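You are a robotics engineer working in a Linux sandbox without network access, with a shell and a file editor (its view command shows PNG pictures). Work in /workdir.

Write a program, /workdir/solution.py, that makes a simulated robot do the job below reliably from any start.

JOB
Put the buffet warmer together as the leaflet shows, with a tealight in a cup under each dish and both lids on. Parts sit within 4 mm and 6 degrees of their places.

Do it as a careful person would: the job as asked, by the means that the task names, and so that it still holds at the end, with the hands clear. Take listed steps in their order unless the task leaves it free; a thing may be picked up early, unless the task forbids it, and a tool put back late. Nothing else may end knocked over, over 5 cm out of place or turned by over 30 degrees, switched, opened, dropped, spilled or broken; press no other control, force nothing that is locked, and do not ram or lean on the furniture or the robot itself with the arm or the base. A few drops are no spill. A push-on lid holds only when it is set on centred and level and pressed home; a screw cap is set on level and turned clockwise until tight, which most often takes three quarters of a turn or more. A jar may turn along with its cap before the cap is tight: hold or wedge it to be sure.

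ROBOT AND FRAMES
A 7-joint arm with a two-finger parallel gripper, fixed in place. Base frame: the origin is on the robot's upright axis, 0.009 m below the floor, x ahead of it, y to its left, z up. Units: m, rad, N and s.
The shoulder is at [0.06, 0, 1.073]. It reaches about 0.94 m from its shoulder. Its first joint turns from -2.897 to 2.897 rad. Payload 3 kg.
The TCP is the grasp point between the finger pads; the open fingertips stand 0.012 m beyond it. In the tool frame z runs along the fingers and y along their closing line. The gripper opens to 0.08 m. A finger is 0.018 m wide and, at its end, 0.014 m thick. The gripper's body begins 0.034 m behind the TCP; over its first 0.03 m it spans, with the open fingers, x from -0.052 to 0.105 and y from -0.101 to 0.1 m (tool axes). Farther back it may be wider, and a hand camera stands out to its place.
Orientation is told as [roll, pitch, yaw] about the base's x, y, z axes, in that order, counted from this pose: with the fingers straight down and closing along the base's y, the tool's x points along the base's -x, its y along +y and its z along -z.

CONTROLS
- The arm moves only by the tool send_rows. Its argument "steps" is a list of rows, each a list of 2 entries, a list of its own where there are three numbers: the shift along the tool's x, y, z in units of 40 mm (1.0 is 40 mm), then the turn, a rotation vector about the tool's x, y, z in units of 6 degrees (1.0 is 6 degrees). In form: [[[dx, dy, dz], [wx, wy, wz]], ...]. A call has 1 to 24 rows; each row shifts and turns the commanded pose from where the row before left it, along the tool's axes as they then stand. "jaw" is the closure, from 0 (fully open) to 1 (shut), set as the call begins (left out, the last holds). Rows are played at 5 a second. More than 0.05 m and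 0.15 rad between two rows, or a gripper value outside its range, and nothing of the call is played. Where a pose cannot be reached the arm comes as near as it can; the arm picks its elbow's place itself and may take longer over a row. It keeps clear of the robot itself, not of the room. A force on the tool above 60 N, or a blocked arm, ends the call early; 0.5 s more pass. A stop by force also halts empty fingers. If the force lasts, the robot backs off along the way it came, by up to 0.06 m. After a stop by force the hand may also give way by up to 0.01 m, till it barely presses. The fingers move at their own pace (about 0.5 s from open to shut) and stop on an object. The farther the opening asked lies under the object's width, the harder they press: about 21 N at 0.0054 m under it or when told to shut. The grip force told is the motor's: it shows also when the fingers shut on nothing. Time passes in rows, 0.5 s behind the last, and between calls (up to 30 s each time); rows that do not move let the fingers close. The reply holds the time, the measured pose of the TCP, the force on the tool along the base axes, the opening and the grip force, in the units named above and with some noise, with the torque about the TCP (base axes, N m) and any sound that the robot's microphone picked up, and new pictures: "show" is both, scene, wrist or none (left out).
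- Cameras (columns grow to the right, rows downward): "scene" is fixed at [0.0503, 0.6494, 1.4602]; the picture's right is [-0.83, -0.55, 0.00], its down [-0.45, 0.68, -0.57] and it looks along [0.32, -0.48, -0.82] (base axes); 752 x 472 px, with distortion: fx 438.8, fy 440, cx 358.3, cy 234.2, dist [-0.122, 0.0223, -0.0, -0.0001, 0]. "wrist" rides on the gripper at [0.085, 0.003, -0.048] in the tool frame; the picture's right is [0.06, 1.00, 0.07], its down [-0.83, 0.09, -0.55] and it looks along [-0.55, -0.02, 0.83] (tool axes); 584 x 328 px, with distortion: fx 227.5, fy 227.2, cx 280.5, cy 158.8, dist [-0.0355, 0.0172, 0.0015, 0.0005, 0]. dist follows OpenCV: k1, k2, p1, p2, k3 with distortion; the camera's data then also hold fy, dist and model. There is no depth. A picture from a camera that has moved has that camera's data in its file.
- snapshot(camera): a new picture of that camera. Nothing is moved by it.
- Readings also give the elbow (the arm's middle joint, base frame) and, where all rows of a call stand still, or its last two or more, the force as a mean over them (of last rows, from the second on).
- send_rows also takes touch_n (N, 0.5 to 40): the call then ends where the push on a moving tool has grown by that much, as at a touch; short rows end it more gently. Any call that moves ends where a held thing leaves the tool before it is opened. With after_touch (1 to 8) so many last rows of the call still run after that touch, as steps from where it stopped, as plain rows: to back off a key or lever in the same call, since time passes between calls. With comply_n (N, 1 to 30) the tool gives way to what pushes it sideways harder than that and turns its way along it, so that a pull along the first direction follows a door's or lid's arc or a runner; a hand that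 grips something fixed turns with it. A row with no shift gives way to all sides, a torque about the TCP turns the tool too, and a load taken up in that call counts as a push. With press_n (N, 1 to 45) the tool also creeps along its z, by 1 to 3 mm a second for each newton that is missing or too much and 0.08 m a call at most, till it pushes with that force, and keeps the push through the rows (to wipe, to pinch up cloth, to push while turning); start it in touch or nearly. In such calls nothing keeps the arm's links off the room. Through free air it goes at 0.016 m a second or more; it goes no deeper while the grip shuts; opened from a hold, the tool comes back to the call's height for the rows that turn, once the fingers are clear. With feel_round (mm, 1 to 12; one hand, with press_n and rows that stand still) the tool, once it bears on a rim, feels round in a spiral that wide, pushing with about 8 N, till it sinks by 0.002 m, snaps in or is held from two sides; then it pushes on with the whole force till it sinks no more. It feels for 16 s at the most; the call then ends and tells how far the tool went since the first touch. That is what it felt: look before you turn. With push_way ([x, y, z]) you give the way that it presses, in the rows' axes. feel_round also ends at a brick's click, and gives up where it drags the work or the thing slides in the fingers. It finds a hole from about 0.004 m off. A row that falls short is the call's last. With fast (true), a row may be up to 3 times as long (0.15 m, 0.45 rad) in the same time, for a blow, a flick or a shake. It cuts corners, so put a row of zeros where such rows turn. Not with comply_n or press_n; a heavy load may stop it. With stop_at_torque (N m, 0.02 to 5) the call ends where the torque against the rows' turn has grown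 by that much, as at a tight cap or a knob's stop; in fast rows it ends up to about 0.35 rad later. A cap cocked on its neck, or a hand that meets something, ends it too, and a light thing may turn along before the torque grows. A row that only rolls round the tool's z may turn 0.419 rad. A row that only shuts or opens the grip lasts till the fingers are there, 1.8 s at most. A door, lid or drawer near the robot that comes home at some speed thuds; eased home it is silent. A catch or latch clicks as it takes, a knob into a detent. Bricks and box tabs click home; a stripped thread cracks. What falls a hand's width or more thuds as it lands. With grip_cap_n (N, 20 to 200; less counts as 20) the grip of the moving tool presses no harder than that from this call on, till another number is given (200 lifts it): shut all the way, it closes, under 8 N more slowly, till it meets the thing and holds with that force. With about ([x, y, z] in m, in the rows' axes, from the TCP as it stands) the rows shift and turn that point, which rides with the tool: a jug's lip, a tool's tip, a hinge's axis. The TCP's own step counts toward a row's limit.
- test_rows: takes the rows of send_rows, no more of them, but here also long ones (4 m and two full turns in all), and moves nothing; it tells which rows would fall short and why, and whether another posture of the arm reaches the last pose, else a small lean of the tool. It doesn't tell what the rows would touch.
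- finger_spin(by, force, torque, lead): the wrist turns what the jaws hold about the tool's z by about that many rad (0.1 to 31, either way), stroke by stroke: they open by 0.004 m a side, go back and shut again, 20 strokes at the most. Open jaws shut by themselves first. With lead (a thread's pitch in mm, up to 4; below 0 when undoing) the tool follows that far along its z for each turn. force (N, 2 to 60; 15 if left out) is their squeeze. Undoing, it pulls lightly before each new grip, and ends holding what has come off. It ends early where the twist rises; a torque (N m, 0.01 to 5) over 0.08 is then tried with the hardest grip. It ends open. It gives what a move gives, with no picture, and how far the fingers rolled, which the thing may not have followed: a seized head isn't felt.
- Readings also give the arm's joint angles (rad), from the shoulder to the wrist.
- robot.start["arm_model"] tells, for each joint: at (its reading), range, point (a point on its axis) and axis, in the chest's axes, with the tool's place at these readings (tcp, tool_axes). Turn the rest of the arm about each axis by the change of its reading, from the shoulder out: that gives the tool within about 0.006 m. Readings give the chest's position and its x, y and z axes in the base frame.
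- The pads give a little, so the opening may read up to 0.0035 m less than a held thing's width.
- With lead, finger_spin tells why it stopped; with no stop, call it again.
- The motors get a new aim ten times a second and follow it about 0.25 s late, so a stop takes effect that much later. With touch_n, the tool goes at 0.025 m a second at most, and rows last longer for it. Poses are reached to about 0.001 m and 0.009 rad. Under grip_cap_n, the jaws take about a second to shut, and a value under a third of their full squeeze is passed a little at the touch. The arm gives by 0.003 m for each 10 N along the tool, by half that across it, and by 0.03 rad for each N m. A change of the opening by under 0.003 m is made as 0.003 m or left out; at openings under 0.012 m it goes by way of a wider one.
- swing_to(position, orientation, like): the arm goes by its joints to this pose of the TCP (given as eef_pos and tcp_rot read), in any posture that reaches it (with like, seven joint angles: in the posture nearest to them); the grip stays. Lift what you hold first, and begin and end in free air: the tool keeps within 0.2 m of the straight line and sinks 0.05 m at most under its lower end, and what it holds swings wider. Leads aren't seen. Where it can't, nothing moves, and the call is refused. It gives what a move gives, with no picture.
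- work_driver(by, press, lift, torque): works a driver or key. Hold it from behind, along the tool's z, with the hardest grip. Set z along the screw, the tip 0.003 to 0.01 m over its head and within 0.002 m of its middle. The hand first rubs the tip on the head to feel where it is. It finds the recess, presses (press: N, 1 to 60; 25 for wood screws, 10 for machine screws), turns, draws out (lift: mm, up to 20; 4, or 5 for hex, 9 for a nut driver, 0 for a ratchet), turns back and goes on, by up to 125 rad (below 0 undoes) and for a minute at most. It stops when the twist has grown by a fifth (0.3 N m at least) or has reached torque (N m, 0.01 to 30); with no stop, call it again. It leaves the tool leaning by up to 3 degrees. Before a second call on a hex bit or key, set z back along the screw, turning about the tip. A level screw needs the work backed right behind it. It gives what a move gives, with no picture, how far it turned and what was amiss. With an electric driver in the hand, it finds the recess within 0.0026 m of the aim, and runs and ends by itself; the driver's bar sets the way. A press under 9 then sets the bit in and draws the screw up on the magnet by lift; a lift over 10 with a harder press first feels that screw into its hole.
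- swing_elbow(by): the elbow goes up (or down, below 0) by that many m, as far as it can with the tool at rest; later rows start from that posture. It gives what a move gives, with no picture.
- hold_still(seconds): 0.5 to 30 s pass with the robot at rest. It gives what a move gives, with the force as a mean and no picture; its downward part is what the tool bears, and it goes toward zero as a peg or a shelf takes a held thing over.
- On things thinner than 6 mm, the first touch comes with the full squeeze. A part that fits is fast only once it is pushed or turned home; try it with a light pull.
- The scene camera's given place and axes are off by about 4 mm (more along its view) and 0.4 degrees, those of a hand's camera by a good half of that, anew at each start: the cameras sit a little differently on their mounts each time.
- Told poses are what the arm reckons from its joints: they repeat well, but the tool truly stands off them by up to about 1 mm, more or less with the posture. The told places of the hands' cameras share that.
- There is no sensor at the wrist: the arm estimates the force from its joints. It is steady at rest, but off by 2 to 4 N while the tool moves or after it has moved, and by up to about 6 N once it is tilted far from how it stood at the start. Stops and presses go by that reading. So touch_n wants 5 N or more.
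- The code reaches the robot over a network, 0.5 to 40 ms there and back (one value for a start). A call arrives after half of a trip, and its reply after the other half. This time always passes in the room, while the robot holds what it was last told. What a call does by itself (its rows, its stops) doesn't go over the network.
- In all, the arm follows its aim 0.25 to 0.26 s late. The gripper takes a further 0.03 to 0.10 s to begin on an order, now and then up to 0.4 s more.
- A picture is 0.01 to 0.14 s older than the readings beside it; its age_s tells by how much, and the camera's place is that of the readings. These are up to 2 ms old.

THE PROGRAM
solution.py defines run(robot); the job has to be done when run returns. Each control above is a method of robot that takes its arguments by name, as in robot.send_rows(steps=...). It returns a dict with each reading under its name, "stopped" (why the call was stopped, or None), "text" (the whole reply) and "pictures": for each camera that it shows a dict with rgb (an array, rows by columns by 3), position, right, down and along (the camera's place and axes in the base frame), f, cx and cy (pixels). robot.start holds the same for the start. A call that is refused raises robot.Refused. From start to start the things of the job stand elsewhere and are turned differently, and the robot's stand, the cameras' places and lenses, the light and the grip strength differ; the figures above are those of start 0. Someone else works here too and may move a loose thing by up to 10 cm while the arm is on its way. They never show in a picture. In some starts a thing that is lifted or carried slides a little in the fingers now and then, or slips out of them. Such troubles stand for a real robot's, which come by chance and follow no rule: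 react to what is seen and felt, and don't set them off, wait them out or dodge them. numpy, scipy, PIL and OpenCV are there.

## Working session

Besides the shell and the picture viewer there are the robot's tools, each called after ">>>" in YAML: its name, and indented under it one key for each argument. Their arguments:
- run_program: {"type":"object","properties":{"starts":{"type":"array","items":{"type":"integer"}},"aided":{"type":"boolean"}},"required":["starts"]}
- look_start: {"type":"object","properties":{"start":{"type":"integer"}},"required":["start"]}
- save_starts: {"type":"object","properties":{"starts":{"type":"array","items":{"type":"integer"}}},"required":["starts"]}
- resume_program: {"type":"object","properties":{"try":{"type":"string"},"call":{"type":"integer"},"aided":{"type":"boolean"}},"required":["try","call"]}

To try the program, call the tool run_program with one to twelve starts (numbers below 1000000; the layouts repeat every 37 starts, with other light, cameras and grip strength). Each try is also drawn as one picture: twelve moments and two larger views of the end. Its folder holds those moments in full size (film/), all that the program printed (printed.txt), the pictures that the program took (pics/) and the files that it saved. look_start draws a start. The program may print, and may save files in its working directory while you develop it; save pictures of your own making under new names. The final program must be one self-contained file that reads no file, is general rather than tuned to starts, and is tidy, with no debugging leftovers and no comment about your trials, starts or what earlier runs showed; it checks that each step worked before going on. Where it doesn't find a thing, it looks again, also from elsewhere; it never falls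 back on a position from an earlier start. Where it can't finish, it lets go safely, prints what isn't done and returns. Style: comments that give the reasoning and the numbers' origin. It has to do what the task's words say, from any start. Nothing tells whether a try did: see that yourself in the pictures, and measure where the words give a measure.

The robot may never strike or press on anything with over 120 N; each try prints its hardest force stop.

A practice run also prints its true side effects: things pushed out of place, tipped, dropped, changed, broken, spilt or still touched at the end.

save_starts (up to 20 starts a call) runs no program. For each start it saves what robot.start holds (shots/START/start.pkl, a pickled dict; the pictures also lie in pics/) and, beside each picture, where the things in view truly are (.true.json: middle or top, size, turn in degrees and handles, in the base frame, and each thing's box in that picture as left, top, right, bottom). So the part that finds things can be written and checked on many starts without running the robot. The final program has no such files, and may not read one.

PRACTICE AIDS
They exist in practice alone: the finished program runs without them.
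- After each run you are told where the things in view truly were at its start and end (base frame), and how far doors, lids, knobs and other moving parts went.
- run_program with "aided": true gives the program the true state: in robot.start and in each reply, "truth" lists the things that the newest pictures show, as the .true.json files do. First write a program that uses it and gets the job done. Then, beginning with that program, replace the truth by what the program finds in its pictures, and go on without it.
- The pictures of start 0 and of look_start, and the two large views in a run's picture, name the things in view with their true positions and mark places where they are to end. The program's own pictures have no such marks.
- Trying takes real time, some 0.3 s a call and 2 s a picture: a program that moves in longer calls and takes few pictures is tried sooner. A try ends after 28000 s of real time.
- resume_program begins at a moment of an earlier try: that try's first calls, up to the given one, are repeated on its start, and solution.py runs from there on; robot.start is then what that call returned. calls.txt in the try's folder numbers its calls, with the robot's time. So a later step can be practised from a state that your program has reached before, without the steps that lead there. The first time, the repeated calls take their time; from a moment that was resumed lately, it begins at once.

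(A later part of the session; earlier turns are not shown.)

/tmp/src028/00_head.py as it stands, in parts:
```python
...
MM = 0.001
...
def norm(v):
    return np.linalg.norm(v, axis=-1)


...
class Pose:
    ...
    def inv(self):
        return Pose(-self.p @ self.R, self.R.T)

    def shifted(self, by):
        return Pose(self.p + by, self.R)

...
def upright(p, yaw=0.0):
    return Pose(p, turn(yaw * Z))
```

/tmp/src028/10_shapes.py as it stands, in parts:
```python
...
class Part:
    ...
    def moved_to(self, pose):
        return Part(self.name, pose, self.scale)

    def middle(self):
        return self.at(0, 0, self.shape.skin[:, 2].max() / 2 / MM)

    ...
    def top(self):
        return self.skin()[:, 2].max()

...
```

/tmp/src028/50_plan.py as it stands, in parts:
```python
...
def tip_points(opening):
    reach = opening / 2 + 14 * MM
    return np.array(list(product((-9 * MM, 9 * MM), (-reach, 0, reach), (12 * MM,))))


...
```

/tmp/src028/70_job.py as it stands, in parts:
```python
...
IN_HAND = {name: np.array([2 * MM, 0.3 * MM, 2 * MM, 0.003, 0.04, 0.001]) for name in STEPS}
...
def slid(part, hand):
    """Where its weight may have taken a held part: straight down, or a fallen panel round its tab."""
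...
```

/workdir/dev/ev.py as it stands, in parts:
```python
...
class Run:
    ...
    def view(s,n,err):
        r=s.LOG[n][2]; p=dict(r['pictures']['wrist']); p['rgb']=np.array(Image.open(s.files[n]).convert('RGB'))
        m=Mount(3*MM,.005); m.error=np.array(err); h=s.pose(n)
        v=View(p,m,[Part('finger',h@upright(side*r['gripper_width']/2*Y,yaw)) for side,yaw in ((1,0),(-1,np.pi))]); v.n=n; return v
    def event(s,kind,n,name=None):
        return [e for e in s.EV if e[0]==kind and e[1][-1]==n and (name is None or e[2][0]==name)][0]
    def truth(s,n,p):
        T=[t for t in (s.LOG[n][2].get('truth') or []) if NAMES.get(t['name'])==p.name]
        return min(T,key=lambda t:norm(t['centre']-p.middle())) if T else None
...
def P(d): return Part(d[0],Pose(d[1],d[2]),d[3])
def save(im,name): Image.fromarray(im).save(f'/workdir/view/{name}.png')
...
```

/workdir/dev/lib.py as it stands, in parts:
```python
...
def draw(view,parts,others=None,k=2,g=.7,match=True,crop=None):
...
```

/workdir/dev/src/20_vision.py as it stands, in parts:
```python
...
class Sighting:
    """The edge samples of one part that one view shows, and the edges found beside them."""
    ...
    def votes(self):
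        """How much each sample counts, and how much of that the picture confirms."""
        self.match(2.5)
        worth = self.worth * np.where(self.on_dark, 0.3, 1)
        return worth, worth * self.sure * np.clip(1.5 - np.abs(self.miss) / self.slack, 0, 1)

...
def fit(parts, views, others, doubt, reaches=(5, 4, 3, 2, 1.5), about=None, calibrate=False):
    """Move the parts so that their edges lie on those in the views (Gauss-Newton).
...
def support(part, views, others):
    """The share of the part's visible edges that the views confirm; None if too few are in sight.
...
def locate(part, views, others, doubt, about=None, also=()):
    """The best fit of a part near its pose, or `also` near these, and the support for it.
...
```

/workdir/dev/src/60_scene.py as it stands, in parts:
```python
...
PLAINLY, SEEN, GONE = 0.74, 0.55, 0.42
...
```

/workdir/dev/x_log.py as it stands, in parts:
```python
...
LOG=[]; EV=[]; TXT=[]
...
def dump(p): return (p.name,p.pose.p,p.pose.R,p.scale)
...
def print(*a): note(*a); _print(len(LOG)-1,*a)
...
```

```bash
cd /workdir/runs; f(){ echo "== $1"; cut -c1-${4:-185} 028_start$1/notes.txt | awk -v a=$2 -v b=$3 '$1>=a && $1<=b' | uniq; }; f 41 170 275
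```

```text
== 41
172 track panel 1 0.81 [0.1, 0.3, -0.0] err [-0.9, 1.8, 0.4] tilt 0.1/0
176   held 0.0027 60.6 [ 0.934  1.021 -0.625  1.279  0.614  1.031  1.11 ]
178   in hand panel 0.57 [0.2, 0.4, -0.4] [ 0.1 -0.2  0. ] foot [-0.2, 0.2, -0.4] 0.0027 err [-1.1, 1.3, 0.4] tilt 0.3/0 before err [-1.3, 1.0, -0.0] tilt 0.1/0
182   in hand panel 0.6 [1.4, 0.3, -3.0] [ 0.1 -0.5 -0. ] foot [0.6, 0.1, -3.0] 0.0027 err [-2.7, 0.4, 3.4] tilt 0.7/0 before err [-1.7, 0.9, 0.5] tilt 0.1/0
182 track base 1 0.98 [-0.1, -0.3, -0.0] err [-2.0, 0.5, -0.6] tilt 0.3/0
189    send_rows stopped in row 15: the force on the tool changed by as much as was ask [0.6342, 0.4847, 0.8369] [0.2, 0.3, 1.0] 0.0027
190   down False [-0.1, 0.3, 4.7] [ 0.5  0.1 -0.6]
193   in hand panel 0.61 [0.0, 0.0, -0.3] [ 0.  -0.1 -0. ] foot [-0.1, 0.0, -0.3] 0.0027 err [-2.8, 0.6, 4.1] tilt 0.4/1 before err [-2.8, 0.5, 3.7] tilt 0.3/1
193 track base 1 0.98 [0.2, 0.2, -0.0] err [-1.8, 0.8, -0.6] tilt 0.3/0
198    send_rows stopped in row 15: the force on the tool changed by as much as was ask [0.634, 0.4847, 0.8369] [-1.5, -0.4, -0.6] 0.0027
199   down False [0.1, 0.0, 5.1] [-1.  -0.1 -2.1]
202   in hand panel 0.61 [0.4, 0.2, -0.6] [ 0.  -0.2 -0. ] foot [0.1, 0.1, -0.6] 0.0027 err [-3.4, 0.4, 3.9] tilt 0.4/1 before err [-3.1, 0.4, 3.4] tilt 0.5/1
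202 track base 1 0.98 [0.1, 0.1, -0.0] err [-1.7, 0.8, -0.7] tilt 0.3/0
206    send_rows stopped in row 13: the force on the tool changed by as much as was ask [0.6352, 0.4833, 0.8371] [-1.6, 4.9, 0.2] 0.0027
207   down False [0.2, -1.6, 6.2] [-2.9  4.7 -1.1]
210   in hand panel 0.6 [0.1, 0.1, -0.5] [-0.  -0.2 -0. ] foot [-0.1, 0.2, -0.5] 0.0027 err [-2.8, 0.0, 4.3] tilt 0.3/1 before err [-2.7, -0.0, 3.8] tilt 0.3/1
210 track base 1 0.98 [0.6, -0.5, 0.0] err [-1.1, 1.3, -0.7] tilt 0.3/0
213    send_rows stopped in row 4: the force on the tool changed by as much as was aske [0.6345, 0.4842, 0.8509] [-0.1, 0.2, -2.6] 0.0027
214   down False [-0.7, 2.0, 22.2] [ 0.1  0.5 -1.9]
217   in hand panel 0.65 [-0.1, 0.1, 0.1] [ 0.  0. -0.] foot [-0.0, 0.0, 0.1] 0.0027 err [-2.7, 0.4, 4.7] tilt 0.3/1 before err [-2.7, 0.3, 4.8] tilt 0.4/1
217 track base 1 0.97 [-0.0, -0.0, 0.0] err [-1.2, 0.3, -0.6] tilt 0.3/0
222    send_rows stopped in row 14: the force on the tool changed by as much as was ask [0.6345, 0.4836, 0.8369] [-0.5, 0.9, -0.5] 0.0027
223   down False [-1.3, -1.2, 6.2] [-1.   1.6 -1.5]
226   in hand panel 0.63 [0.1, 0.1, -0.4] [ 0.  -0.1 -0. ] foot [-0.1, 0.1, -0.4] 0.0027 err [-3.0, -0.4, 5.6] tilt 0.4/1 before err [-2.9, -0.5, 5.2] tilt 0.2/1
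226 track base 1 0.97 [0.0, -0.0, 0.0] err [-1.1, 0.2, -0.6] tilt 0.3/0
231    send_rows stopped in row 4: the force on the tool changed by as much as was aske [0.6361, 0.485, 0.8517] [0.1, 1.8, -0.6] 0.0027
232   down False [1.5, 1.4, 22.3] [-0.6  2.   0. ]
233 Setback: the panel does not go into its seat.
238    send_rows stopped in row 14: the force on the tool changed by as much as was ask [0.7106, 0.3614, 0.8361] [0.8, 2.3, -0.3] 0.0027
239   down False [-0.1, 0.8, 6.5] [ 1.2  2.8 -2.2]
244    send_rows stopped in row 14: the force on the tool changed by as much as was ask [0.7094, 0.3583, 0.8368] [0.3, 0.8, -0.5] 0.0027
245   down False [-1.5, -2.0, 7.2] [ 0.8  0.9 -2.1]
248    send_rows stopped in row 4: the force on the tool changed by as much as was aske [0.7113, 0.3622, 0.8516] [1.2, 2.0, 0.8] 0.0027
249   down False [0.8, 1.3, 22.1] [ 1.1  1.7 -0.8]
252    send_rows stopped in row 14: the force on the tool changed by as much as was ask [0.7088, 0.3618, 0.8361] [-1.1, 0.8, -0.2] 0.0027
253   down False [-1.7, 1.7, 6.6] [-0.4  1.2 -1.5]
256    send_rows stopped in row 14: the force on the tool changed by as much as was ask [0.712, 0.3595, 0.8359] [0.4, 2.2, 0.0] 0.0027
257   down False [1.4, -0.9, 6.3] [ 0.8  1.9 -1.2]
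261 STOCK
269 track panel 4 0.89 [1.4, -3.2, -6.5] err [-1.1, 0.7, 0.2] tilt 0.2/0
269 stock: missing [] [] 2s
275 track panel 2 0.90 [0.0, 0.0, 0.0] err [-1.3, 1.1, 0.2] tilt 0.1/0
275 PICK panel cost 0.22 [0.0, 0.0, 86.4] lean [0. 0. 0.] q [ 0.52  1.14  0.    0.87 -0.    1.13  1.4 ] ('base', 0)
```

```bash
cd /workdir/runs; f(){ echo "== $1"; cut -c1-${4:-165} 028_start$1/notes.txt | awk -v a=$2 -v b=$3 '$1>=a && $1<=b' | uniq | grep -v "send_rows stopped"; }; grep survey 028_start41/notes.txt; f 41 276 420 | grep "in hand\|PICK\|Setb"; cd ../dev; cat > t30.py <<'EOF'
from ev import *
ims=[]
for a in sys.argv[1:]:
    run,n=a.split(':'); n=int(n); R=Run(run); e=R.event('hand',n); O=[P(d) for d in e[4]]; v=R.view(n,e[5])
    for k in (2,3):
        p=P(e[k]); ims.append(draw(v,[p],O,k=2.5,g=.5)[:,500:900]); print(support(p,[v],O))
save(np.hstack(ims),'ev')
EOF
python3 t30.py 028_start41:178 028_start41:182
```

```text
 24 survey [2.2, 0.6, 0.5, -2.5, -0.3, 1.3] scale 0.9785 table 0.7406 []
285   in hand panel 0.66 [1.8, 0.5, -1.7] [ 0.1 -0.4  0.1] foot [1.3, 0.4, -1.7] 0.0027 err [-1.8, 3.0, 1.4] tilt 0.4/0 before err [-1.1, 1.5, -0.3] tilt 0.1/0
289   in hand panel 0.63 [-0.7, 0.1, -1.6] [ 0.1 -0.3 -0. ] foot [-1.1, -0.0, -1.6] 0.0027 err [-2.4, 0.3, 3.5] tilt 0.4/0 before err [-3.0, -0.3, 1.9] tilt 0.1/0
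300   in hand panel 0.6 [0.1, -0.0, 0.1] [ 0.  0. -0.] foot [0.1, -0.1, 0.1] 0.0027 err [-2.1, 0.7, 2.7] tilt 0.4/1 before err [-2.1, 0.7, 2.8] tilt 0.4/1
311   in hand panel 0.6 [-0.3, 0.1, 0.2] [-0. -0. -0.] foot [-0.3, 0.1, 0.2] 0.0027 err [-2.4, 0.9, 3.4] tilt 0.1/1 before err [-2.6, 0.6, 3.5] tilt 0.1/1
317   in hand panel 0.61 [0.3, -0.0, -0.2] [ 0. -0. -0.] foot [0.2, -0.1, -0.2] 0.0027 err [-2.8, 0.6, 2.6] tilt 0.1/1 before err [-2.6, 0.7, 2.4] tilt 0.2/1
326   in hand panel 0.61 [-0.1, 0.1, -0.5] [ 0.1 -0.2 -0. ] foot [-0.4, 0.0, -0.5] 0.0027 err [-2.5, 0.4, 4.0] tilt 0.5/1 before err [-2.6, 0.2, 3.5] tilt 0.3/1
332   in hand panel 0.64 [0.2, 0.2, -0.7] [-0.  -0.1 -0. ] foot [0.1, 0.2, -0.7] 0.0027 err [-2.6, 0.7, 4.1] tilt 0.5/1 before err [-2.3, 0.6, 3.4] tilt 0.4/1
337 Setback: the panel does not go into its seat.
392 PICK panel cost 0.72 [-9.8, 0.0, 86.4] lean [0. 0. 0.] q [ 0.49  0.91  0.    1.29 -0.    0.94  1.38] ('base', 0)
401   in hand panel 0.77 [-0.1, 0.0, 0.2] [ 0.1 -0.2  0. ] foot [-0.5, -0.0, 0.2] 0.0027 err [-0.5, 0.9, -0.1] tilt 0.3/0 before err [-0.7, 1.1, 0.1] tilt 0.1/0
405   in hand panel 0.62 [-0.3, 0.2, 0.3] [ 0.2 -0.5 -0. ] foot [-1.0, -0.1, 0.3] 0.0027 err [-0.8, 1.4, -1.0] tilt 0.5/0 before err [-1.1, 1.0, -0.7] tilt 0.1/0
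0.5700702980337566
0.5676536457052952
0.5418102788822652
0.5985101243350972
```

View /workdir/view/ev.png

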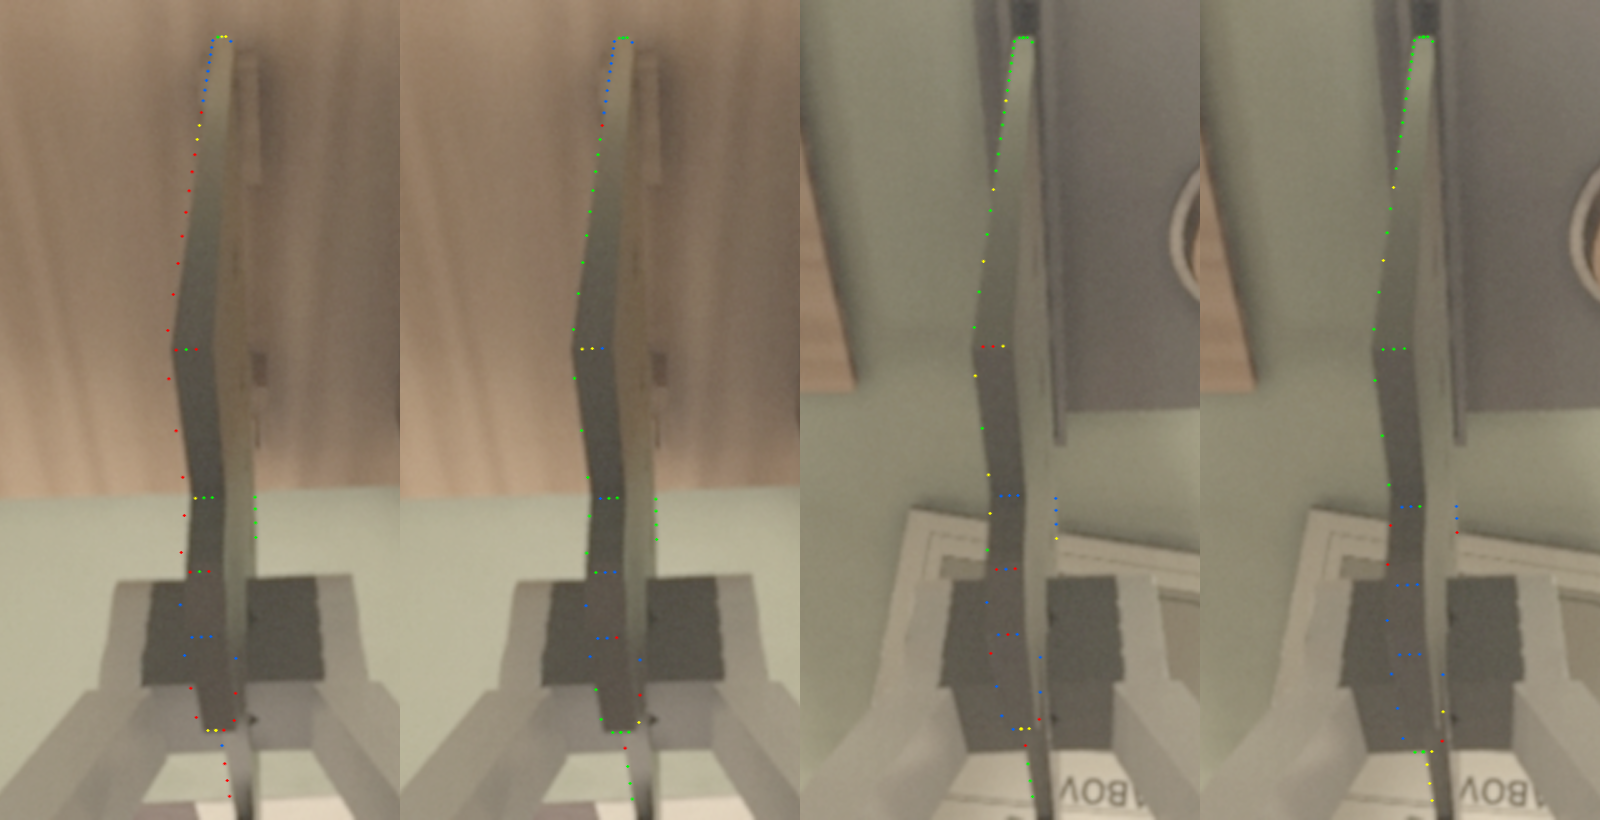

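```bash
cd /workdir/dev; cat > t31.py <<'EOF'
from ev import *
D=[]
for d in sorted(glob.glob('../runs/0[12]*/log.pkl')):
    run=d[8:-8]
    if run<'012': continue
    try: R=Run(run)
    except Exception: continue
    for e in R.EV:
        if e[0]=='hand' and e[2][0]=='panel':
            n=e[1][0]; t=R.truth(n,P(e[2]))
            if t and n in R.files and not (run=='028_start41' and n not in(178,182,285,401,405)): 
                v=R.view(n,e[5]); D.append((run,n,e,v,R.pose(n),t))
def test(label,doubt):
    E=[]
    for run,n,e,v,h,t in D:
        p=P(e[2]); b=(p.middle()-t['centre'])@h.R*1e3
        pose,sh=locate(p,[v],[P(d) for d in e[4]],doubt,h,slid(p,h))
        if sh and sh>SEEN: p.pose=pose
        a=(p.middle()-t['centre'])@h.R*1e3; E.append([*a,*b,sh or 0])
        if max(abs(a))>2.2 or (label=='old' and max(abs(b))>2.5): print('  ',run,n,b.round(1),a.round(1),round(sh,2))
    E=np.array(E); ok=np.abs(E[:,3:6]).max(1)<2.5; print(label,len(E),E[ok].mean(0).round(2),E[ok].std(0).round(2),flush=True)
test('old',IN_HAND['panel'])
test('1mm',np.array([MM,.3*MM,MM,.003,.04,.001]))
test('.3mm',np.array([.3*MM,.3*MM,.3*MM,.003,.02,.001]))
EOF
python3 t31.py
```

```text
   012_start10 177 [  4.7   0.7 -23.8] [ 2.8  1.5 -2.1] 0.76
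   012_start10 217 [-0.6  2.7  1.6] [-0.8  2.5  1.9] 0.71
   012_start10 252 [0.5 2.8 1. ] [0.3 2.8 1.8] 0.76
   014_start19 257 [ -1.4  -0.6 -24.8] [-0.6 -0.3 -0.6] 0.76
   014_start3 253 [-0.  -0.1 -0.3] [-0.8 -0.4  5.7] 0.66
   014_start6 200 [ 1.1 -0.7  1.3] [-0.1 -0.4  2.3] 0.66
   020_start42 179 [0.5 1.5 0. ] [ 1.6  1.2 -3. ] 0.71
   020_start42 186 [ 0.6  0.9 -2.7] [-0.4  0.7  0.3] 0.71
   020_start48 204 [-0.3  0.  -1.2] [ 0.8  0.1 -2.9] 0.83
   020_start49 244 [  1.1  -0.7 -12.5] [-0.1 -0.9 -0.6] 0.74
   020_start55 190 [  0.2   0.1 -12.2] [ 0.4 -0.1  0.3] 0.76
   020_start55 256 [  7.7   1.  -12.9] [ 0.5  1.  -0.1] 0.73
   020_start55 261 [  8.5   1.3 -25.7] [0.3 1.3 0.1] 0.75
   022_start55 61 [  8.1   0.3 -12.2] [ 1.2  0.1 -1.3] 0.9
   022_start55 67 [  7.3   0.3 -12.3] [ 0.5  0.4 -0.7] 0.88
   022_start55 97 [  8.2  -0.3 -13.6] [ 1.3 -0.2 -2.8] 0.88
   022_start55 103 [  7.8   0.3 -12.1] [ 1.8  0.5 -0.9] 0.87
   023_start55 1 [  0.3  -0.1 -12.6] [0.4 0.1 0.3] 0.78
   025_start55 19 [  7.1  -0.7 -12.7] [-0.5 -0.8  0.2] 0.73
   025_start55 21 [  3.1  -0.3 -25.6] [ 0.2 -0.4  1.3] 0.71
   026_start55 15 [  7.3   0.4 -13.2] [-0.2  0.3 -0.3] 0.81
   026_start55 18 [  3.8  -0.3 -20.8] [ 0.  -0.4  1.3] 0.77
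   026_start55 20 [-17.   -0.9 -32.8] [-17.   -0.9 -32.8] 0.49
   027_start55 19 [  7.    0.2 -12.9] [-0.2  0.1 -0.1] 0.78
   027_start55 22 [  3.8  -0.6 -18.4] [-0.3 -0.9  1.2] 0.8
   027_start55 24 [-12.9  -0.9 -28.8] [ 0.1 -0.4  1.9] 0.58
   027_start55 27 [-3.1 -0.6 -1.1] [ 0.2 -0.4  1.4] 0.61
   027_start55 37 [-2.5 -0.4 -0.7] [ 1.1 -0.2  1.3] 0.64
   027_start55 43 [-3.1 -0.5 -0.5] [-0.  -0.3  1.7] 0.61
   027_start55 50 [-3.  -0.3 -1.1] [ 0.4 -0.1  0.5] 0.63
   028_start41 182 [ 0.7  1.8 -0.5] [ 1.8  2.  -3.4] 0.6
   028_start41 285 [1.9 0.  0.3] [ 3.5  0.5 -1.4] 0.66
   028_start43 230 [-0.4  0.7 -1.7] [-0.5  1.1 -2.5] 0.82
   028_start43 233 [-2.3  0.9 -2.1] [-3.1  0.9  5.3] 0.79
   028_start45 430 [ 9.7 -0.5 -8.8] [ 0.6  0.1 -0. ] 0.86
   028_start45 504 [11.1 -0.2 -8.6] [0.2 0.1 0.2] 0.84
   028_start45 625 [  7.1  -0.6 -10.3] [-0.  -0.3 -0.7] 0.87
   028_start45 724 [  7.1  -0.1 -10.1] [-0.4 -0.1 -0.5] 0.89
   028_start46 176 [0.7 0.1 1.3] [ 0.8 -0.1  2.5] 0.78
   028_start46 203 [-0.2 -0.5 -0.3] [-1.  -0.6 10.6] 0.83
   028_start50 197 [-0.9  1.2 -0.3] [-1.8  1.1  4.9] 0.8
   028_start51 179 [ 1.2  0.3 -2.2] [ 1.   0.2 -2.9] 0.76
   028_start51 187 [ 0.6  0.6 -2.8] [ 1.2  0.5 -2.8] 0.75
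   028_start51 198 [ 1.8  0.5 -2.8] [2.9 0.5 6.2] 0.72
   028_start51 209 [2.9 1.  6.9] [0.6 0.8 5.4] 0.77
   028_start56 182 [ 0.   0.6 -1.1] [-1.2  0.4  4.5] 0.8
   028_start56 215 [-1.1  1.1  1.2] [-2.3  1.2  6.8] 0.84
old 215 [ 0.09  0.35  0.08  0.13  0.24 -0.18  0.75] [0.82 0.64 1.53 0.73 0.64 0.77 0.1 ]
   012_start10 177 [  4.7   0.7 -23.8] [ 2.9  1.6 -2.3] 0.72
   012_start10 217 [-0.6  2.7  1.6] [-0.7  2.5  1.8] 0.71
   012_start10 252 [0.5 2.8 1. ] [0.3 2.8 1.7] 0.76
   014_start13 194 [ 0.5 -1.4  0.7] [-0.2 -1.3  8.8] 0.85
   014_start3 253 [-0.  -0.1 -0.3] [-0.8 -0.4  5.7] 0.66
   020_start42 179 [0.5 1.5 0. ] [-0.6  0.9  4.9] 0.74
   020_start42 186 [ 0.6  0.9 -2.7] [-0.8  0.5  5.1] 0.69
   026_start55 20 [-17.   -0.9 -32.8] [-17.   -0.9 -32.8] 0.39
   028_start40 178 [0.9 0.6 0.9] [0.  0.4 6.2] 0.67
   028_start41 182 [ 0.7  1.8 -0.5] [ 1.6  2.  -3.1] 0.6
   028_start41 285 [1.9 0.  0.3] [ 3.3  0.5 -1.1] 0.65
   028_start43 230 [-0.4  0.7 -1.7] [-0.6  1.1 -2.4] 0.82
   028_start43 233 [-2.3  0.9 -2.1] [-3.2  0.9  8.4] 0.75
   028_start46 172 [ 0.8 -0.8 -0.5] [ 0.9 -0.4  5.1] 0.82
   028_start46 176 [0.7 0.1 1.3] [ 0.1 -0.1  2.9] 0.73
   028_start50 197 [-0.9  1.2 -0.3] [-1.8  1.1  4.9] 0.8
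   028_start51 179 [ 1.2  0.3 -2.2] [ 1.   0.2 -2.8] 0.76
   028_start51 187 [ 0.6  0.6 -2.8] [ 0.5  0.4 -3.5] 0.75
   028_start51 198 [ 1.8  0.5 -2.8] [2.9 0.5 6.3] 0.72
   028_start51 209 [2.9 1.  6.9] [0.5 0.8 5.5] 0.78
   028_start56 182 [ 0.   0.6 -1.1] [-1.2  0.4  4.5] 0.81
   028_start56 215 [-1.1  1.1  1.2] [-1.3  1.1  2.5] 0.79
1mm 215 [ 0.07  0.34  0.13  0.13  0.24 -0.18  0.74] [0.8  0.64 1.57 0.73 0.64 0.77 0.1 ]
   012_start10 177 [  4.7   0.7 -23.8] [ 3.3  1.6 -2.9] 0.73
   012_start10 217 [-0.6  2.7  1.6] [-0.6  2.5  1.6] 0.72
   012_start10 252 [0.5 2.8 1. ] [0.5 2.8 1.2] 0.77
   014_start13 194 [ 0.5 -1.4  0.7] [-0.7 -1.4 11. ] 0.85
   014_start3 253 [-0.  -0.1 -0.3] [-0.8 -0.4  5.6] 0.66
   020_start14 177 [ 0.8  0.2 -2.3] [ 0.2 -0.   5. ] 0.57
   020_start42 179 [0.5 1.5 0. ] [-0.5  0.9  5.7] 0.74
   022_start55 61 [  8.1   0.3 -12.2] [ 2.2  0.6 -2.1] 0.87
   026_start55 20 [-17.   -0.9 -32.8] [-17.   -0.9 -32.8] 0.33
   027_start55 24 [-12.9  -0.9 -28.8] [-12.9  -0.9 -28.8] 0.38
   027_start55 27 [-3.1 -0.6 -1.1] [-3.1 -0.6 -1.1] 0.55
   028_start41 285 [1.9 0.  0.3] [2.5 0.3 0.6] 0.57
   028_start43 233 [-2.3  0.9 -2.1] [-2.4  0.7  4.1] 0.77
   028_start46 176 [0.7 0.1 1.3] [ 0.5 -0.1  4.2] 0.72
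   028_start51 175 [ 0.6  0.3 -0.7] [0.5 0.5 2.5] 0.8
   028_start51 179 [ 1.2  0.3 -2.2] [ 0.7  0.2 -2.3] 0.76
   028_start51 187 [ 0.6  0.6 -2.8] [-0.8  0.   6. ] 0.76
   028_start51 198 [ 1.8  0.5 -2.8] [2.8 0.5 6.3] 0.73
   028_start51 209 [2.9 1.  6.9] [2.8 1.2 7.1] 0.71
   028_start56 178 [-0.9  0.1 -1.1] [-1.8  0.7  6.7] 0.76
   028_start56 215 [-1.1  1.1  1.2] [-0.   1.  13.1] 0.82
.3mm 215 [ 0.1   0.33  0.17  0.13  0.24 -0.18  0.74] [0.7  0.63 1.74 0.73 0.64 0.77 0.1 ]
```

```bash
cd /workdir/runs; f(){ echo "== $1"; cut -c1-${4:-135} 028_start$1/notes.txt | awk -v a=$2 -v b=$3 '$1>=a && $1<=b' | uniq | grep -v "send_rows stopped"; }; f 50 225 338 | grep "seat p\|frame\|down\|base\|panel [24]" | head -34; f 51 260 372 | grep "seat p\|PICK frame\|down\|panel [24]" | head -20; f 46 305 328 170
```

```text
233 track base 1 0.98 [0.1, 0.1, -0.0] err [-0.8, 0.7, 0.7] tilt 0.0/0
240   down True [-0.4, -0.1, 0.2] [0.5 2.8 1.8]
249 track panel 2 0.86 [0.0, 0.0, -0.0] err [-0.8, 1.3, 0.4] tilt 0.1/0
249   seat panel [0.3, 0.0, -0.1] tilt 0.1 yaw 0.2
254 track panel 2 0.82 [0.0, 0.1, 0.1] err [-0.4, 1.3, 0.3] tilt 2.3/2
254 PICK panel cost 0.09 [0.0, 0.0, 76.7] lean [0. 0. 0.] q [ 0.67  0.89  0.    1.36  0.05  0.9  -0.16] ('base', 0)
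272 track panel 2 0.95 [0.1, 0.1, -0.3] err [0.1, 0.5, 0.6] tilt 0.1/0
277 track frame 2 0.92 [-0.0, 0.0, -0.0] err [-0.7, 0.6, 1.4] tilt 0.1/0
277 PICK frame cost 0.00 [-127.6, 0.0, 17.6] lean [0. 0. 0.] q [ 0.65  0.62  0.    2.1   0.    0.42 -0.1 ] ('base', 0)
281 track frame 1 0.83 [-0.2, 0.1, -0.1] err [-0.9, 0.8, 1.3] tilt 0.1/0
287   in hand frame 0.91 [-0.0, 0.7, -0.3] [ 0.1 -0.2 -0. ] foot [-0.1, 0.7, -0.1] 0.0075 err [-0.9, 1.5, 0.9] tilt 0.3/0 before err [-
290   in hand frame 0.91 [-0.4, -0.1, 0.5] [-0.1  0.1 -0.1] foot [-0.1, -0.1, 0.3] 0.0075 err [-0.3, 1.7, 0.8] tilt 0.2/0 before err [-
290 track base 1 0.84 [0.2, -1.3, -0.0] err [-0.1, -0.1, 0.7] tilt 0.0/0
298   down False [-0.1, -0.6, 10.6] [-2.   1.3 -0.5]
300   in hand frame 0.91 [-0.1, 0.4, -0.1] [ 0.  -0.1 -0.1] foot [0.0, 0.4, 0.0] 0.0075 err [-0.3, 1.2, 0.8] tilt 0.2/0 before err [0.0
300 track base 1 0.83 [-0.0, 0.0, -0.0] err [-0.1, -0.1, 0.7] tilt 0.0/0
307   down False [-0.1, -0.3, 11.2] [-0.3  1.5  0.8]
309   in hand frame 0.92 [-0.2, -0.2, -0.2] [ 0.  -0.  -0.1] foot [-0.1, -0.2, -0.2] 0.0075 err [-0.9, 1.4, 1.2] tilt 0.2/0 before err 
309 track base 1 0.86 [-0.8, 1.1, -0.0] err [-0.9, 1.0, 0.7] tilt 0.0/0
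315   down False [-1.0, -1.3, 10.9] [ 0.3  1.4 -0.4]
318   in hand frame 0.92 [0.0, -0.1, 0.1] [ 0.  0. -0.] foot [0.1, -0.1, 0.1] 0.0075 err [-0.8, 1.7, 1.2] tilt 0.1/0 before err [-0.7, 
318 track base 1 0.87 [0.7, -0.8, -0.0] err [-0.2, 0.3, 0.7] tilt 0.0/0
321   down False [1.4, 1.5, 10.9] [-1.7  0.4 -1.5]
324   in hand frame 0.93 [0.2, 0.2, 0.1] [-0.1  0.1 -0. ] foot [0.2, 0.2, 0.0] 0.0075 err [-0.5, 1.3, 1.1] tilt 0.1/0 before err [-0.2,
324 track base 1 0.85 [0.3, -0.3, -0.0] err [0.1, -0.0, 0.7] tilt 0.0/0
328   down False [-0.8, 1.1, 11.4] [-1.   0.3 -0.6]
331   in hand frame 0.92 [-0.3, -0.2, 0.1] [ 0.1 -0.1 -0. ] foot [-0.2, -0.2, 0.3] 0.0075 err [-0.4, 1.9, 0.5] tilt 0.1/0 before err [-
331 track base 1 0.83 [-0.3, 0.4, -0.0] err [-0.2, 0.4, 0.7] tilt 0.0/0
334   down False [2.2, -0.8, 10.4] [-0.3  1.4 -0.9]
335 Setback: the frame does not go into its seat.
260 track panel 2 0.80 [4.2, -2.8, -0.4] err [1.3, -0.7, -0.8] tilt 1.4/2
260 track panel 2 0.86 [-4.5, 2.7, 0.5] err [-0.4, 0.6, -0.3] tilt 2.3/2
260   seat panel [-0.3, 1.9, 0.1] tilt 2.3 yaw 0.1
265 track panel 2 0.83 [-0.0, 0.2, 0.5] err [-0.0, 0.5, -0.1] tilt 2.2/2
287 track panel 2 0.84 [0.0, -0.1, -0.4] err [0.0, 0.3, -0.2] tilt 1.9/2
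291 track panel 2 0.79 [0.6, -0.1, -0.4] err [0.1, 0.1, -0.6] tilt 1.5/2
311 track panel 2 0.85 [-0.4, 0.0, 0.6] err [-0.4, 0.6, 0.0] tilt 2.5/2
316 PICK frame cost 0.22 [-131.9, 0.0, 18.6] lean [ 0.  5. -0.] q [0.79 0.45 0.   2.4  0.02 0.38 0.08] ('base', 0)
335   down False [0.5, 0.0, 11.5] [-1.1  0.3 -0.2]
345   down False [0.2, -0.2, 11.1] [0.5 0.4 0.2]
351   down False [-1.5, -1.8, 11.2] [ 0.4  1.9 -1. ]
357   down False [0.9, 0.3, 11.6] [0.8 0.7 0. ]
364   down False [-1.0, 1.0, 11.6] [ 1.9  1.  -0.1]
370   down False [1.1, -0.9, 11.0] [-0.1  1.2 -0.4]
== 46
305   down True [0.5, -0.1, 0.3] [-0.8  0.3  0. ]
306   in hand frame 0.88 [0.1, 0.4, 0.0] [-0.1 -0.2 -0. ] foot [0.1, 0.4, -0.1] 0.0078 err [0.6, -0.1, 0.3] tilt 0.1/0 before err [1.0, -0.3, 0.1] tilt 0.3/0
306 track base 1 0.89 [-0.2, 0.5, 0.0] err [0.3, 0.2, -0.0] tilt 0.1/0
306   down True [0.4, -0.3, 0.4] [-0.8  0.4  0.1]
314 track frame 2 0.93 [-0.0, -0.0, 0.0] err [0.4, -0.6, -0.1] tilt 0.1/0
314   seat frame [-0.8, 0.2, 0.1] tilt 0.1 yaw -0.2
319 track dish 2 0.93 [-0.0, 0.0, 0.0] err [0.3, -0.5, 0.3] tilt 0.3/0
319 PICK dish cost 0.01 [46.5, 0.0, 52.2] lean [0. 0. 0.] q [ 1.2   0.87  0.    1.47 -0.    0.8  -0.01] ('frame', 0)
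323 track dish 1 0.43 [0.0, 0.0, 0.0] err [30.3, 5.5, 0.3] tilt 0.3/0
328 Setback: the hand met something on its way to the dish.
```

```bash
cd /workdir/dev; sed -i 's/\[:,500:900\]/[:,590:830]/' t30.py; python3 t30.py 028_start46:203 028_start56:215 028_start50:197 020_start49:244
```

```text
0.7030520615247597
0.8267299776709413
0.6982723444034983
0.8368222951540866
0.7161600045277554
0.8045850484598669
0.48622377189243504
0.7419427177974605
```

View /workdir/view/ev.png

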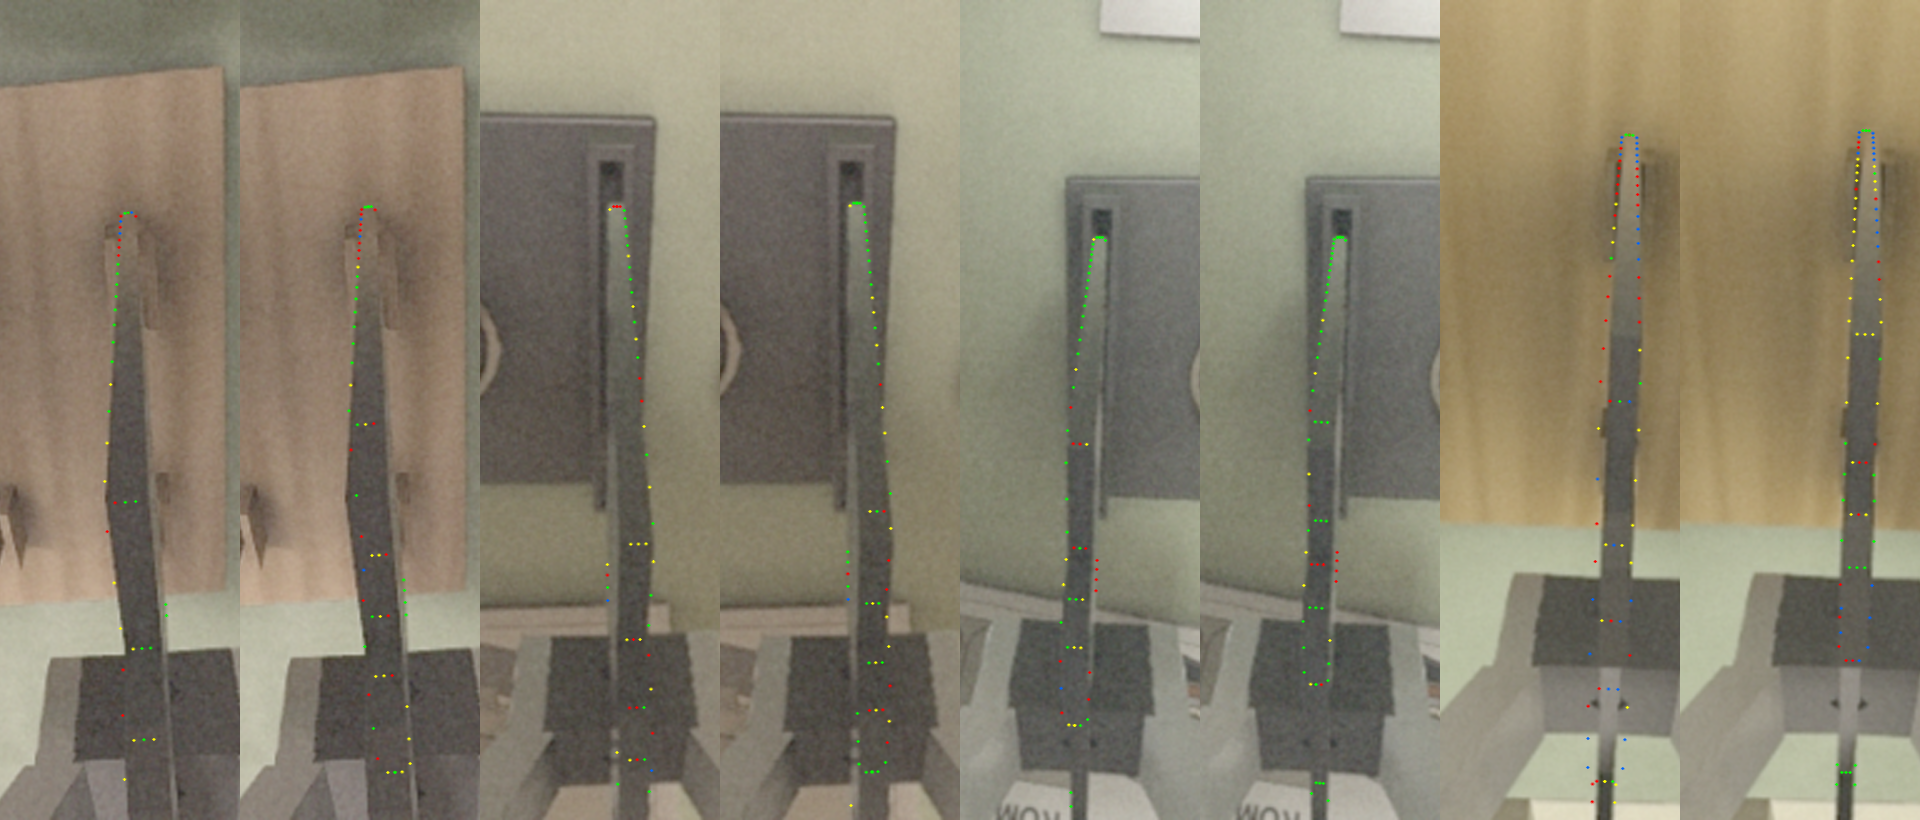

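```bash
cd /workdir/dev; sed -i "s/^test(/if __name__=='__main__': test(/" t31.py; cat > t32.py <<'EOF'
from t31 import *
E=[]
doubt=np.array([MM,.3*MM,.02*MM,.003,.02,.001])
for run,n,e,v,h,t in D:
    p=P(e[2]); O=[P(d) for d in e[4]]
    if abs(p.pose.R[:,1]@h.R[:,1])<.7: continue
    true=(p.middle()-t['centre'])[2]*1e3; depth=p.top()-(h@tip_points(0))[:,2].min(); r=[]
    for s in np.r_[0,np.arange(9*MM,depth,1.5*MM)]:
        q=p.moved_to(p.pose.shifted(-s*Z)); fit([q],[v],O,doubt,about=h); r.append((s*1e3,support(q,[v],O) or 0,*((q.middle()-t['centre'])@h.R*1e3)))
    r=np.array(r)
    if len(r)>1:
        k=1+r[1:,1].argmax(); E.append((run,n,true,r[0,1],r[k,0],r[k,1],r[0,2:],r[k,2:]))
for run,n,true,s0,k,s1,a,b in sorted(E,key=lambda e:e[3]-e[5]):
    if true>4 or s1-s0>.05: print(run,n,'true %.1f  s0 %.2f  best %.1f %.2f gain %.2f'%(true,s0,k,s1,s1-s0),b.round(1))
A=np.array([e[6] for e in E if abs(e[2])<2.5]); print(len(E),A.mean(0),A.std(0),np.sort([e[3] for e in E if abs(e[2])<2.5])[:12].round(2))
EOF
python3 t32.py
```

```text
012_start10 177 true 23.8  s0 0.52  best 22.5 0.75 gain 0.24 [ 2.4  1.5 -1.3]
020_start55 190 true 12.2  s0 0.57  best 13.5 0.78 gain 0.22 [ 0.1 -0.1  1.3]
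023_start55 1 true 12.6  s0 0.59  best 13.5 0.79 gain 0.20 [0.3 0.1 0.9]
020_start49 244 true 12.5  s0 0.60  best 12.0 0.74 gain 0.14 [-0.1 -0.9 -0.5]
014_start19 257 true 24.8  s0 0.65  best 24.0 0.75 gain 0.10 [-0.5 -0.3 -0.8]
028_start51 198 true 2.9  s0 0.62  best 9.0 0.72 gain 0.09 [3.  0.5 6.1]
028_start56 178 true 1.1  s0 0.68  best 9.0 0.75 gain 0.08 [-1.2  0.7  7.9]
028_start51 187 true 2.8  s0 0.68  best 9.0 0.76 gain 0.07 [-1.   0.   6.2]
028_start46 176 true -1.3  s0 0.69  best 16.5 0.77 gain 0.07 [ 2.1  0.1 17.8]
028_start43 233 true 2.1  s0 0.70  best 24.0 0.76 gain 0.06 [-0.7  0.5 21.9]
028_start56 215 true -1.1  s0 0.76  best 12.0 0.82 gain 0.06 [ 0.   1.  13.1]
028_start46 203 true 0.3  s0 0.77  best 10.5 0.82 gain 0.05 [-0.9 -0.6 10.2]
028_start51 209 true -6.9  s0 0.68  best 9.0 0.73 gain 0.05 [ 3.5  0.7 15.9]
176 [ 0.1465  0.3689 -0.1344] [0.7058 0.6702 0.8011] [0.46 0.49 0.5  0.52 0.54 0.54 0.55 0.55 0.55 0.56 0.56 0.57]
```

```bash
cd /workdir/dev; cat > t33.py <<'EOF'
from t31 import *
E=[]
doubt=np.array([MM,.3*MM,.02*MM,.003,.02,.001])
for run,n,e,v,h,t in D:
    p=P(e[2]); O=[P(d) for d in e[4]]
    if abs(p.pose.R[:,1]@h.R[:,1])<.7: continue
    true=(p.middle()-t['centre'])[2]*1e3; depth=p.top()-(h@tip_points(0))[:,2].min(); r=[]
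    if 1.8<abs(true)<10: continue
    for s in np.r_[0,np.arange(9*MM,depth,1.5*MM)]:
        q=p.moved_to(p.pose.shifted(-s*Z)); fit([q],[v],O,doubt*(1,1,10,1,1,1),about=h); S_=Sighting(q,v,O); w,c=S_.votes()
        r.append((s*1e3,w,c,S_.miss,S_.strength,q.shape.edges[S_.index,13],S_.slack))
    if len(r)>1: E.append((run,n,true,r))
pickle.dump(E,open('/tmp/t33.pkl','wb'))
EOF
python3 t33.py; cat > t34.py <<'EOF'
import pickle,numpy as np,itertools
E=pickle.load(open('/tmp/t33.pkl','rb')); out=[]
for sig,lo,hi,wc,near in itertools.product((.4,.7,1.2),(.008,.025,.04),(.03,.08),(0,.25,.5),(0,1)):
    T=[];F=[]
    for run,n,true,r in E:
        sc=[]
        for s,w,c,miss,st,kind,slack in r:
            k=kind==2; ww=w*slack**near; sure=np.clip((st-.008)/.022,0,1)
            a=(ww*sure*np.exp(-.5*(miss/sig)**2))[~k].sum()/(ww[~k].sum()+1)
            b=(np.clip((st-lo)/hi,0,1)*np.clip(1.5-np.abs(miss)/slack,0,1))[k].sum()/(k.sum()+1)
            sc.append(a*(1-wc)+b*wc)
        sc=np.array(sc); g=sc[1:].max()-sc[0]; best=r[1+sc[1:].argmax()][0]
        (T if true>10 else F).append(g if true<10 or abs(best-true)<3 else -1)
    F=np.array(F); out.append(((min(T)-F.mean())/F.std(),sig,lo,hi,wc,near,np.sort(T).round(2),np.sort(F)[-4:].round(2),round(F.mean(),2)))
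for o in sorted(out,key=lambda o:-o[0])[:8]: print('%.1f'%o[0],*o[1:])
EOF
python3 t34.py
```

```text
4.1 0.4 0.008 0.08 0.5 1 [0.18 0.18 0.26 0.31 0.31] [0.   0.02 0.05 0.06] -0.16
4.1 0.4 0.025 0.03 0.5 1 [0.22 0.26 0.33 0.33 0.35] [0.02 0.02 0.08 0.1 ] -0.17
4.0 0.4 0.008 0.08 0.5 0 [0.17 0.17 0.22 0.27 0.28] [0.01 0.02 0.03 0.06] -0.14
3.9 0.4 0.025 0.03 0.5 0 [0.2  0.25 0.3  0.3  0.31] [0.03 0.04 0.07 0.08] -0.15
3.9 0.4 0.025 0.08 0.5 1 [0.16 0.18 0.23 0.28 0.29] [0.01 0.02 0.05 0.07] -0.14
3.8 0.4 0.025 0.03 0.25 1 [0.18 0.22 0.3  0.32 0.34] [0.02 0.03 0.07 0.11] -0.17
3.8 0.7 0.008 0.08 0.5 1 [0.17 0.21 0.25 0.28 0.3 ] [0.01 0.03 0.03 0.05] -0.14
3.8 0.4 0.04 0.03 0.5 1 [0.18 0.2  0.27 0.36 0.36] [0.02 0.02 0.04 0.07] -0.15
```

```bash
cd /workdir/dev; cat > t35.py <<'EOF'
# true panel states (tilt, offset in base frame) around each release of a panel over the base
from ev import *
def bpose(R,n):
    B=[t for l in R.LOG[:n+1] for t in l[2].get('truth') or [] if t['name']=='warmer base'][-1]; b=P(R.EV[0][2])
    return upright([*B['centre'][:2],B['foot_top_z'][0]],b.pose.yaw),b.scale
if __name__=='__main__':
  for d in sorted(glob.glob('../runs/'+sys.argv[1]+'/log.pkl')):
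    R=Run(d[8:-8]); out=[]
    for n,l in enumerate(R.LOG[:-3]):
        if n>1 and 'jaw' in l[1] and .002<R.LOG[n-1][2]['gripper_width']<.004 and l[1]['jaw']<.95:
            b,sc=bpose(R,n); h=b.inv()@R.pose(n-1)
            if abs(abs(h.p[0])-.122*sc)>.01: continue
            s=[]
            for m in (n-1,n,n+1):
                t=min([t for t in R.LOG[m][2]['truth'] if t['name']=='side panel'],key=lambda t:norm(t['centre']-R.pose(n).p)); c=b.inv()@t['centre']*1e3
                s.append('%.1f,z%.1f,t%d'%(c[0]-np.sign(c[0])*122*sc,c[2]/sc-63.3,t['tilt']))
            out.append('%d roll %.1f F %s %s'%(n,np.degrees(h.R[2,1]),(b.R.T@R.LOG[n-1][2]['contact_force']-b.R.T@R.LOG[n][2]['contact_force']).round(0),' '.join(s)))
    print(d[8:-8],*out,sep='\n   ')
EOF
python3 t35.py '028*'
```

```text
028_start40
   186 roll -0.1 F [ 0.  0. -1.] -0.0,z1.0,t0 -0.4,z-0.0,t0 -0.0,z-0.0,t0
   217 roll 0.0 F [ 0. -0. -1.] 0.4,z2.0,t1 0.0,z-0.0,t0 0.0,z-0.0,t0
028_start41
   411 roll 0.4 F [-2. -2. -0.] -0.4,z1.1,t0 -1.8,z0.1,t2 -1.8,z0.1,t2
   434 roll -0.1 F [-2.  0.  0.] -0.4,z0.1,t0 -0.4,z0.1,t0 -0.4,z0.1,t0
   471 roll 0.2 F [-0. -0. -1.] -0.3,z1.1,t0 -0.3,z0.1,t0 -0.3,z0.1,t0
028_start43
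   203 roll 0.0 F [ 0. -0. -1.] -0.4,z2.3,t0 -0.4,z0.2,t0 -0.4,z0.2,t0
   237 roll 0.1 F [ 1. -0. -2.] -0.2,z6.6,t0 -0.2,z0.2,t0 -0.2,z0.2,t0
028_start44
   203 roll 0.0 F [-0.  1.  0.] 0.5,z-0.4,t0 0.5,z-0.4,t0 0.5,z-0.4,t0
   231 roll 0.1 F [-0. -0. -0.] -0.5,z-0.4,t0 -0.5,z-0.4,t0 0.9,z-0.4,t0
028_start45
   242 roll -0.0 F [ 0.  0. -1.] -0.4,z0.5,t0 -1.0,z-0.5,t0 -1.0,z-0.5,t0
   851 roll 0.0 F [-1.  1.  0.] 0.1,z-0.5,t0 -1.8,z-0.5,t2 -1.8,z-0.5,t2
   877 roll 0.1 F [-1.  0.  2.] -0.7,z0.5,t0 -0.7,z-0.5,t0 -0.7,z-0.5,t0
028_start46
   180 roll 0.1 F [ 0. -0.  0.] -1.0,z1.8,t1 -1.0,z0.8,t0 -1.0,z0.8,t0
   219 roll -0.1 F [ 0. -0. -0.] -0.3,z0.8,t0 1.8,z0.8,t2 1.8,z0.8,t2
   245 roll -0.2 F [-0.  0. -0.] 0.4,z0.8,t0 2.5,z0.8,t2 2.5,z0.8,t2
   268 roll 0.1 F [ 1. -0.  0.] 0.5,z0.8,t0 0.5,z0.8,t0 0.5,z0.8,t0
028_start50
   202 roll 0.0 F [-0. -0. -1.] -0.1,z4.9,t0 0.6,z0.6,t0 0.6,z0.6,t0
   241 roll 0.1 F [-0. -0. -0.] -0.6,z0.6,t0 0.1,z0.6,t0 -0.6,z0.6,t0
   264 roll 0.0 F [-1. -1.  2.] 0.6,z0.6,t0 0.6,z0.6,t0 0.6,z0.6,t0
   368 roll 0.0 F [-0.  4.  3.] 0.6,z0.6,t0 -0.1,z0.6,t0 -0.1,z0.6,t0
028_start51
   217 roll -0.0 F [-0.  0. -1.] 0.2,z5.8,t3 -0.7,z0.6,t0 -0.7,z0.6,t0
   252 roll -0.0 F [ 0.  0. -1.] -0.7,z0.6,t0 -2.2,z0.6,t2 -2.2,z0.6,t2
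   279 roll 0.3 F [-1. -1.  1.] 0.7,z0.6,t0 -0.7,z0.6,t2 -0.7,z0.6,t2
   303 roll -0.1 F [-0.  1.  1.] 1.4,z0.6,t0 -1.4,z0.6,t2 -1.4,z0.6,t2
028_start52
   201 roll -0.1 F [ 0.  0. -0.] -0.6,z0.7,t0 1.6,z-0.4,t2 1.6,z-0.4,t2
   227 roll 0.2 F [-1. -1.  2.] -0.6,z-0.4,t0 -0.6,z-0.4,t0 -0.6,z-0.4,t0
   255 roll -0.2 F [1. 1. 3.] -0.8,z0.7,t0 -0.8,z-0.4,t0 -0.8,z-0.4,t0
028_start56
   185 roll 0.3 F [ 0.  0. -1.] 0.1,z5.5,t1 -0.2,z0.1,t0 -0.2,z0.1,t0
   222 roll 0.3 F [-0.  0. -1.] -0.0,z6.6,t1 0.2,z0.1,t0 -0.6,z0.1,t0
028_start74
028_start75
   179 roll 0.1 F [-0.  0. -1.] -0.7,z0.8,t0 0.7,z-0.3,t0 0.0,z-0.3,t0
   214 roll -0.2 F [ 0. -0.  0.] 0.1,z-0.3,t0 -1.3,z-0.3,t2 -1.3,z-0.3,t2
   235 roll -0.2 F [-1.  1.  0.] 0.1,z-0.3,t0 -2.1,z-0.3,t2 -2.1,z-0.3,t2
   261 roll -0.1 F [-2. -1.  1.] 0.8,z-0.3,t0 0.1,z-0.3,t0 0.1,z-0.3,t0
```

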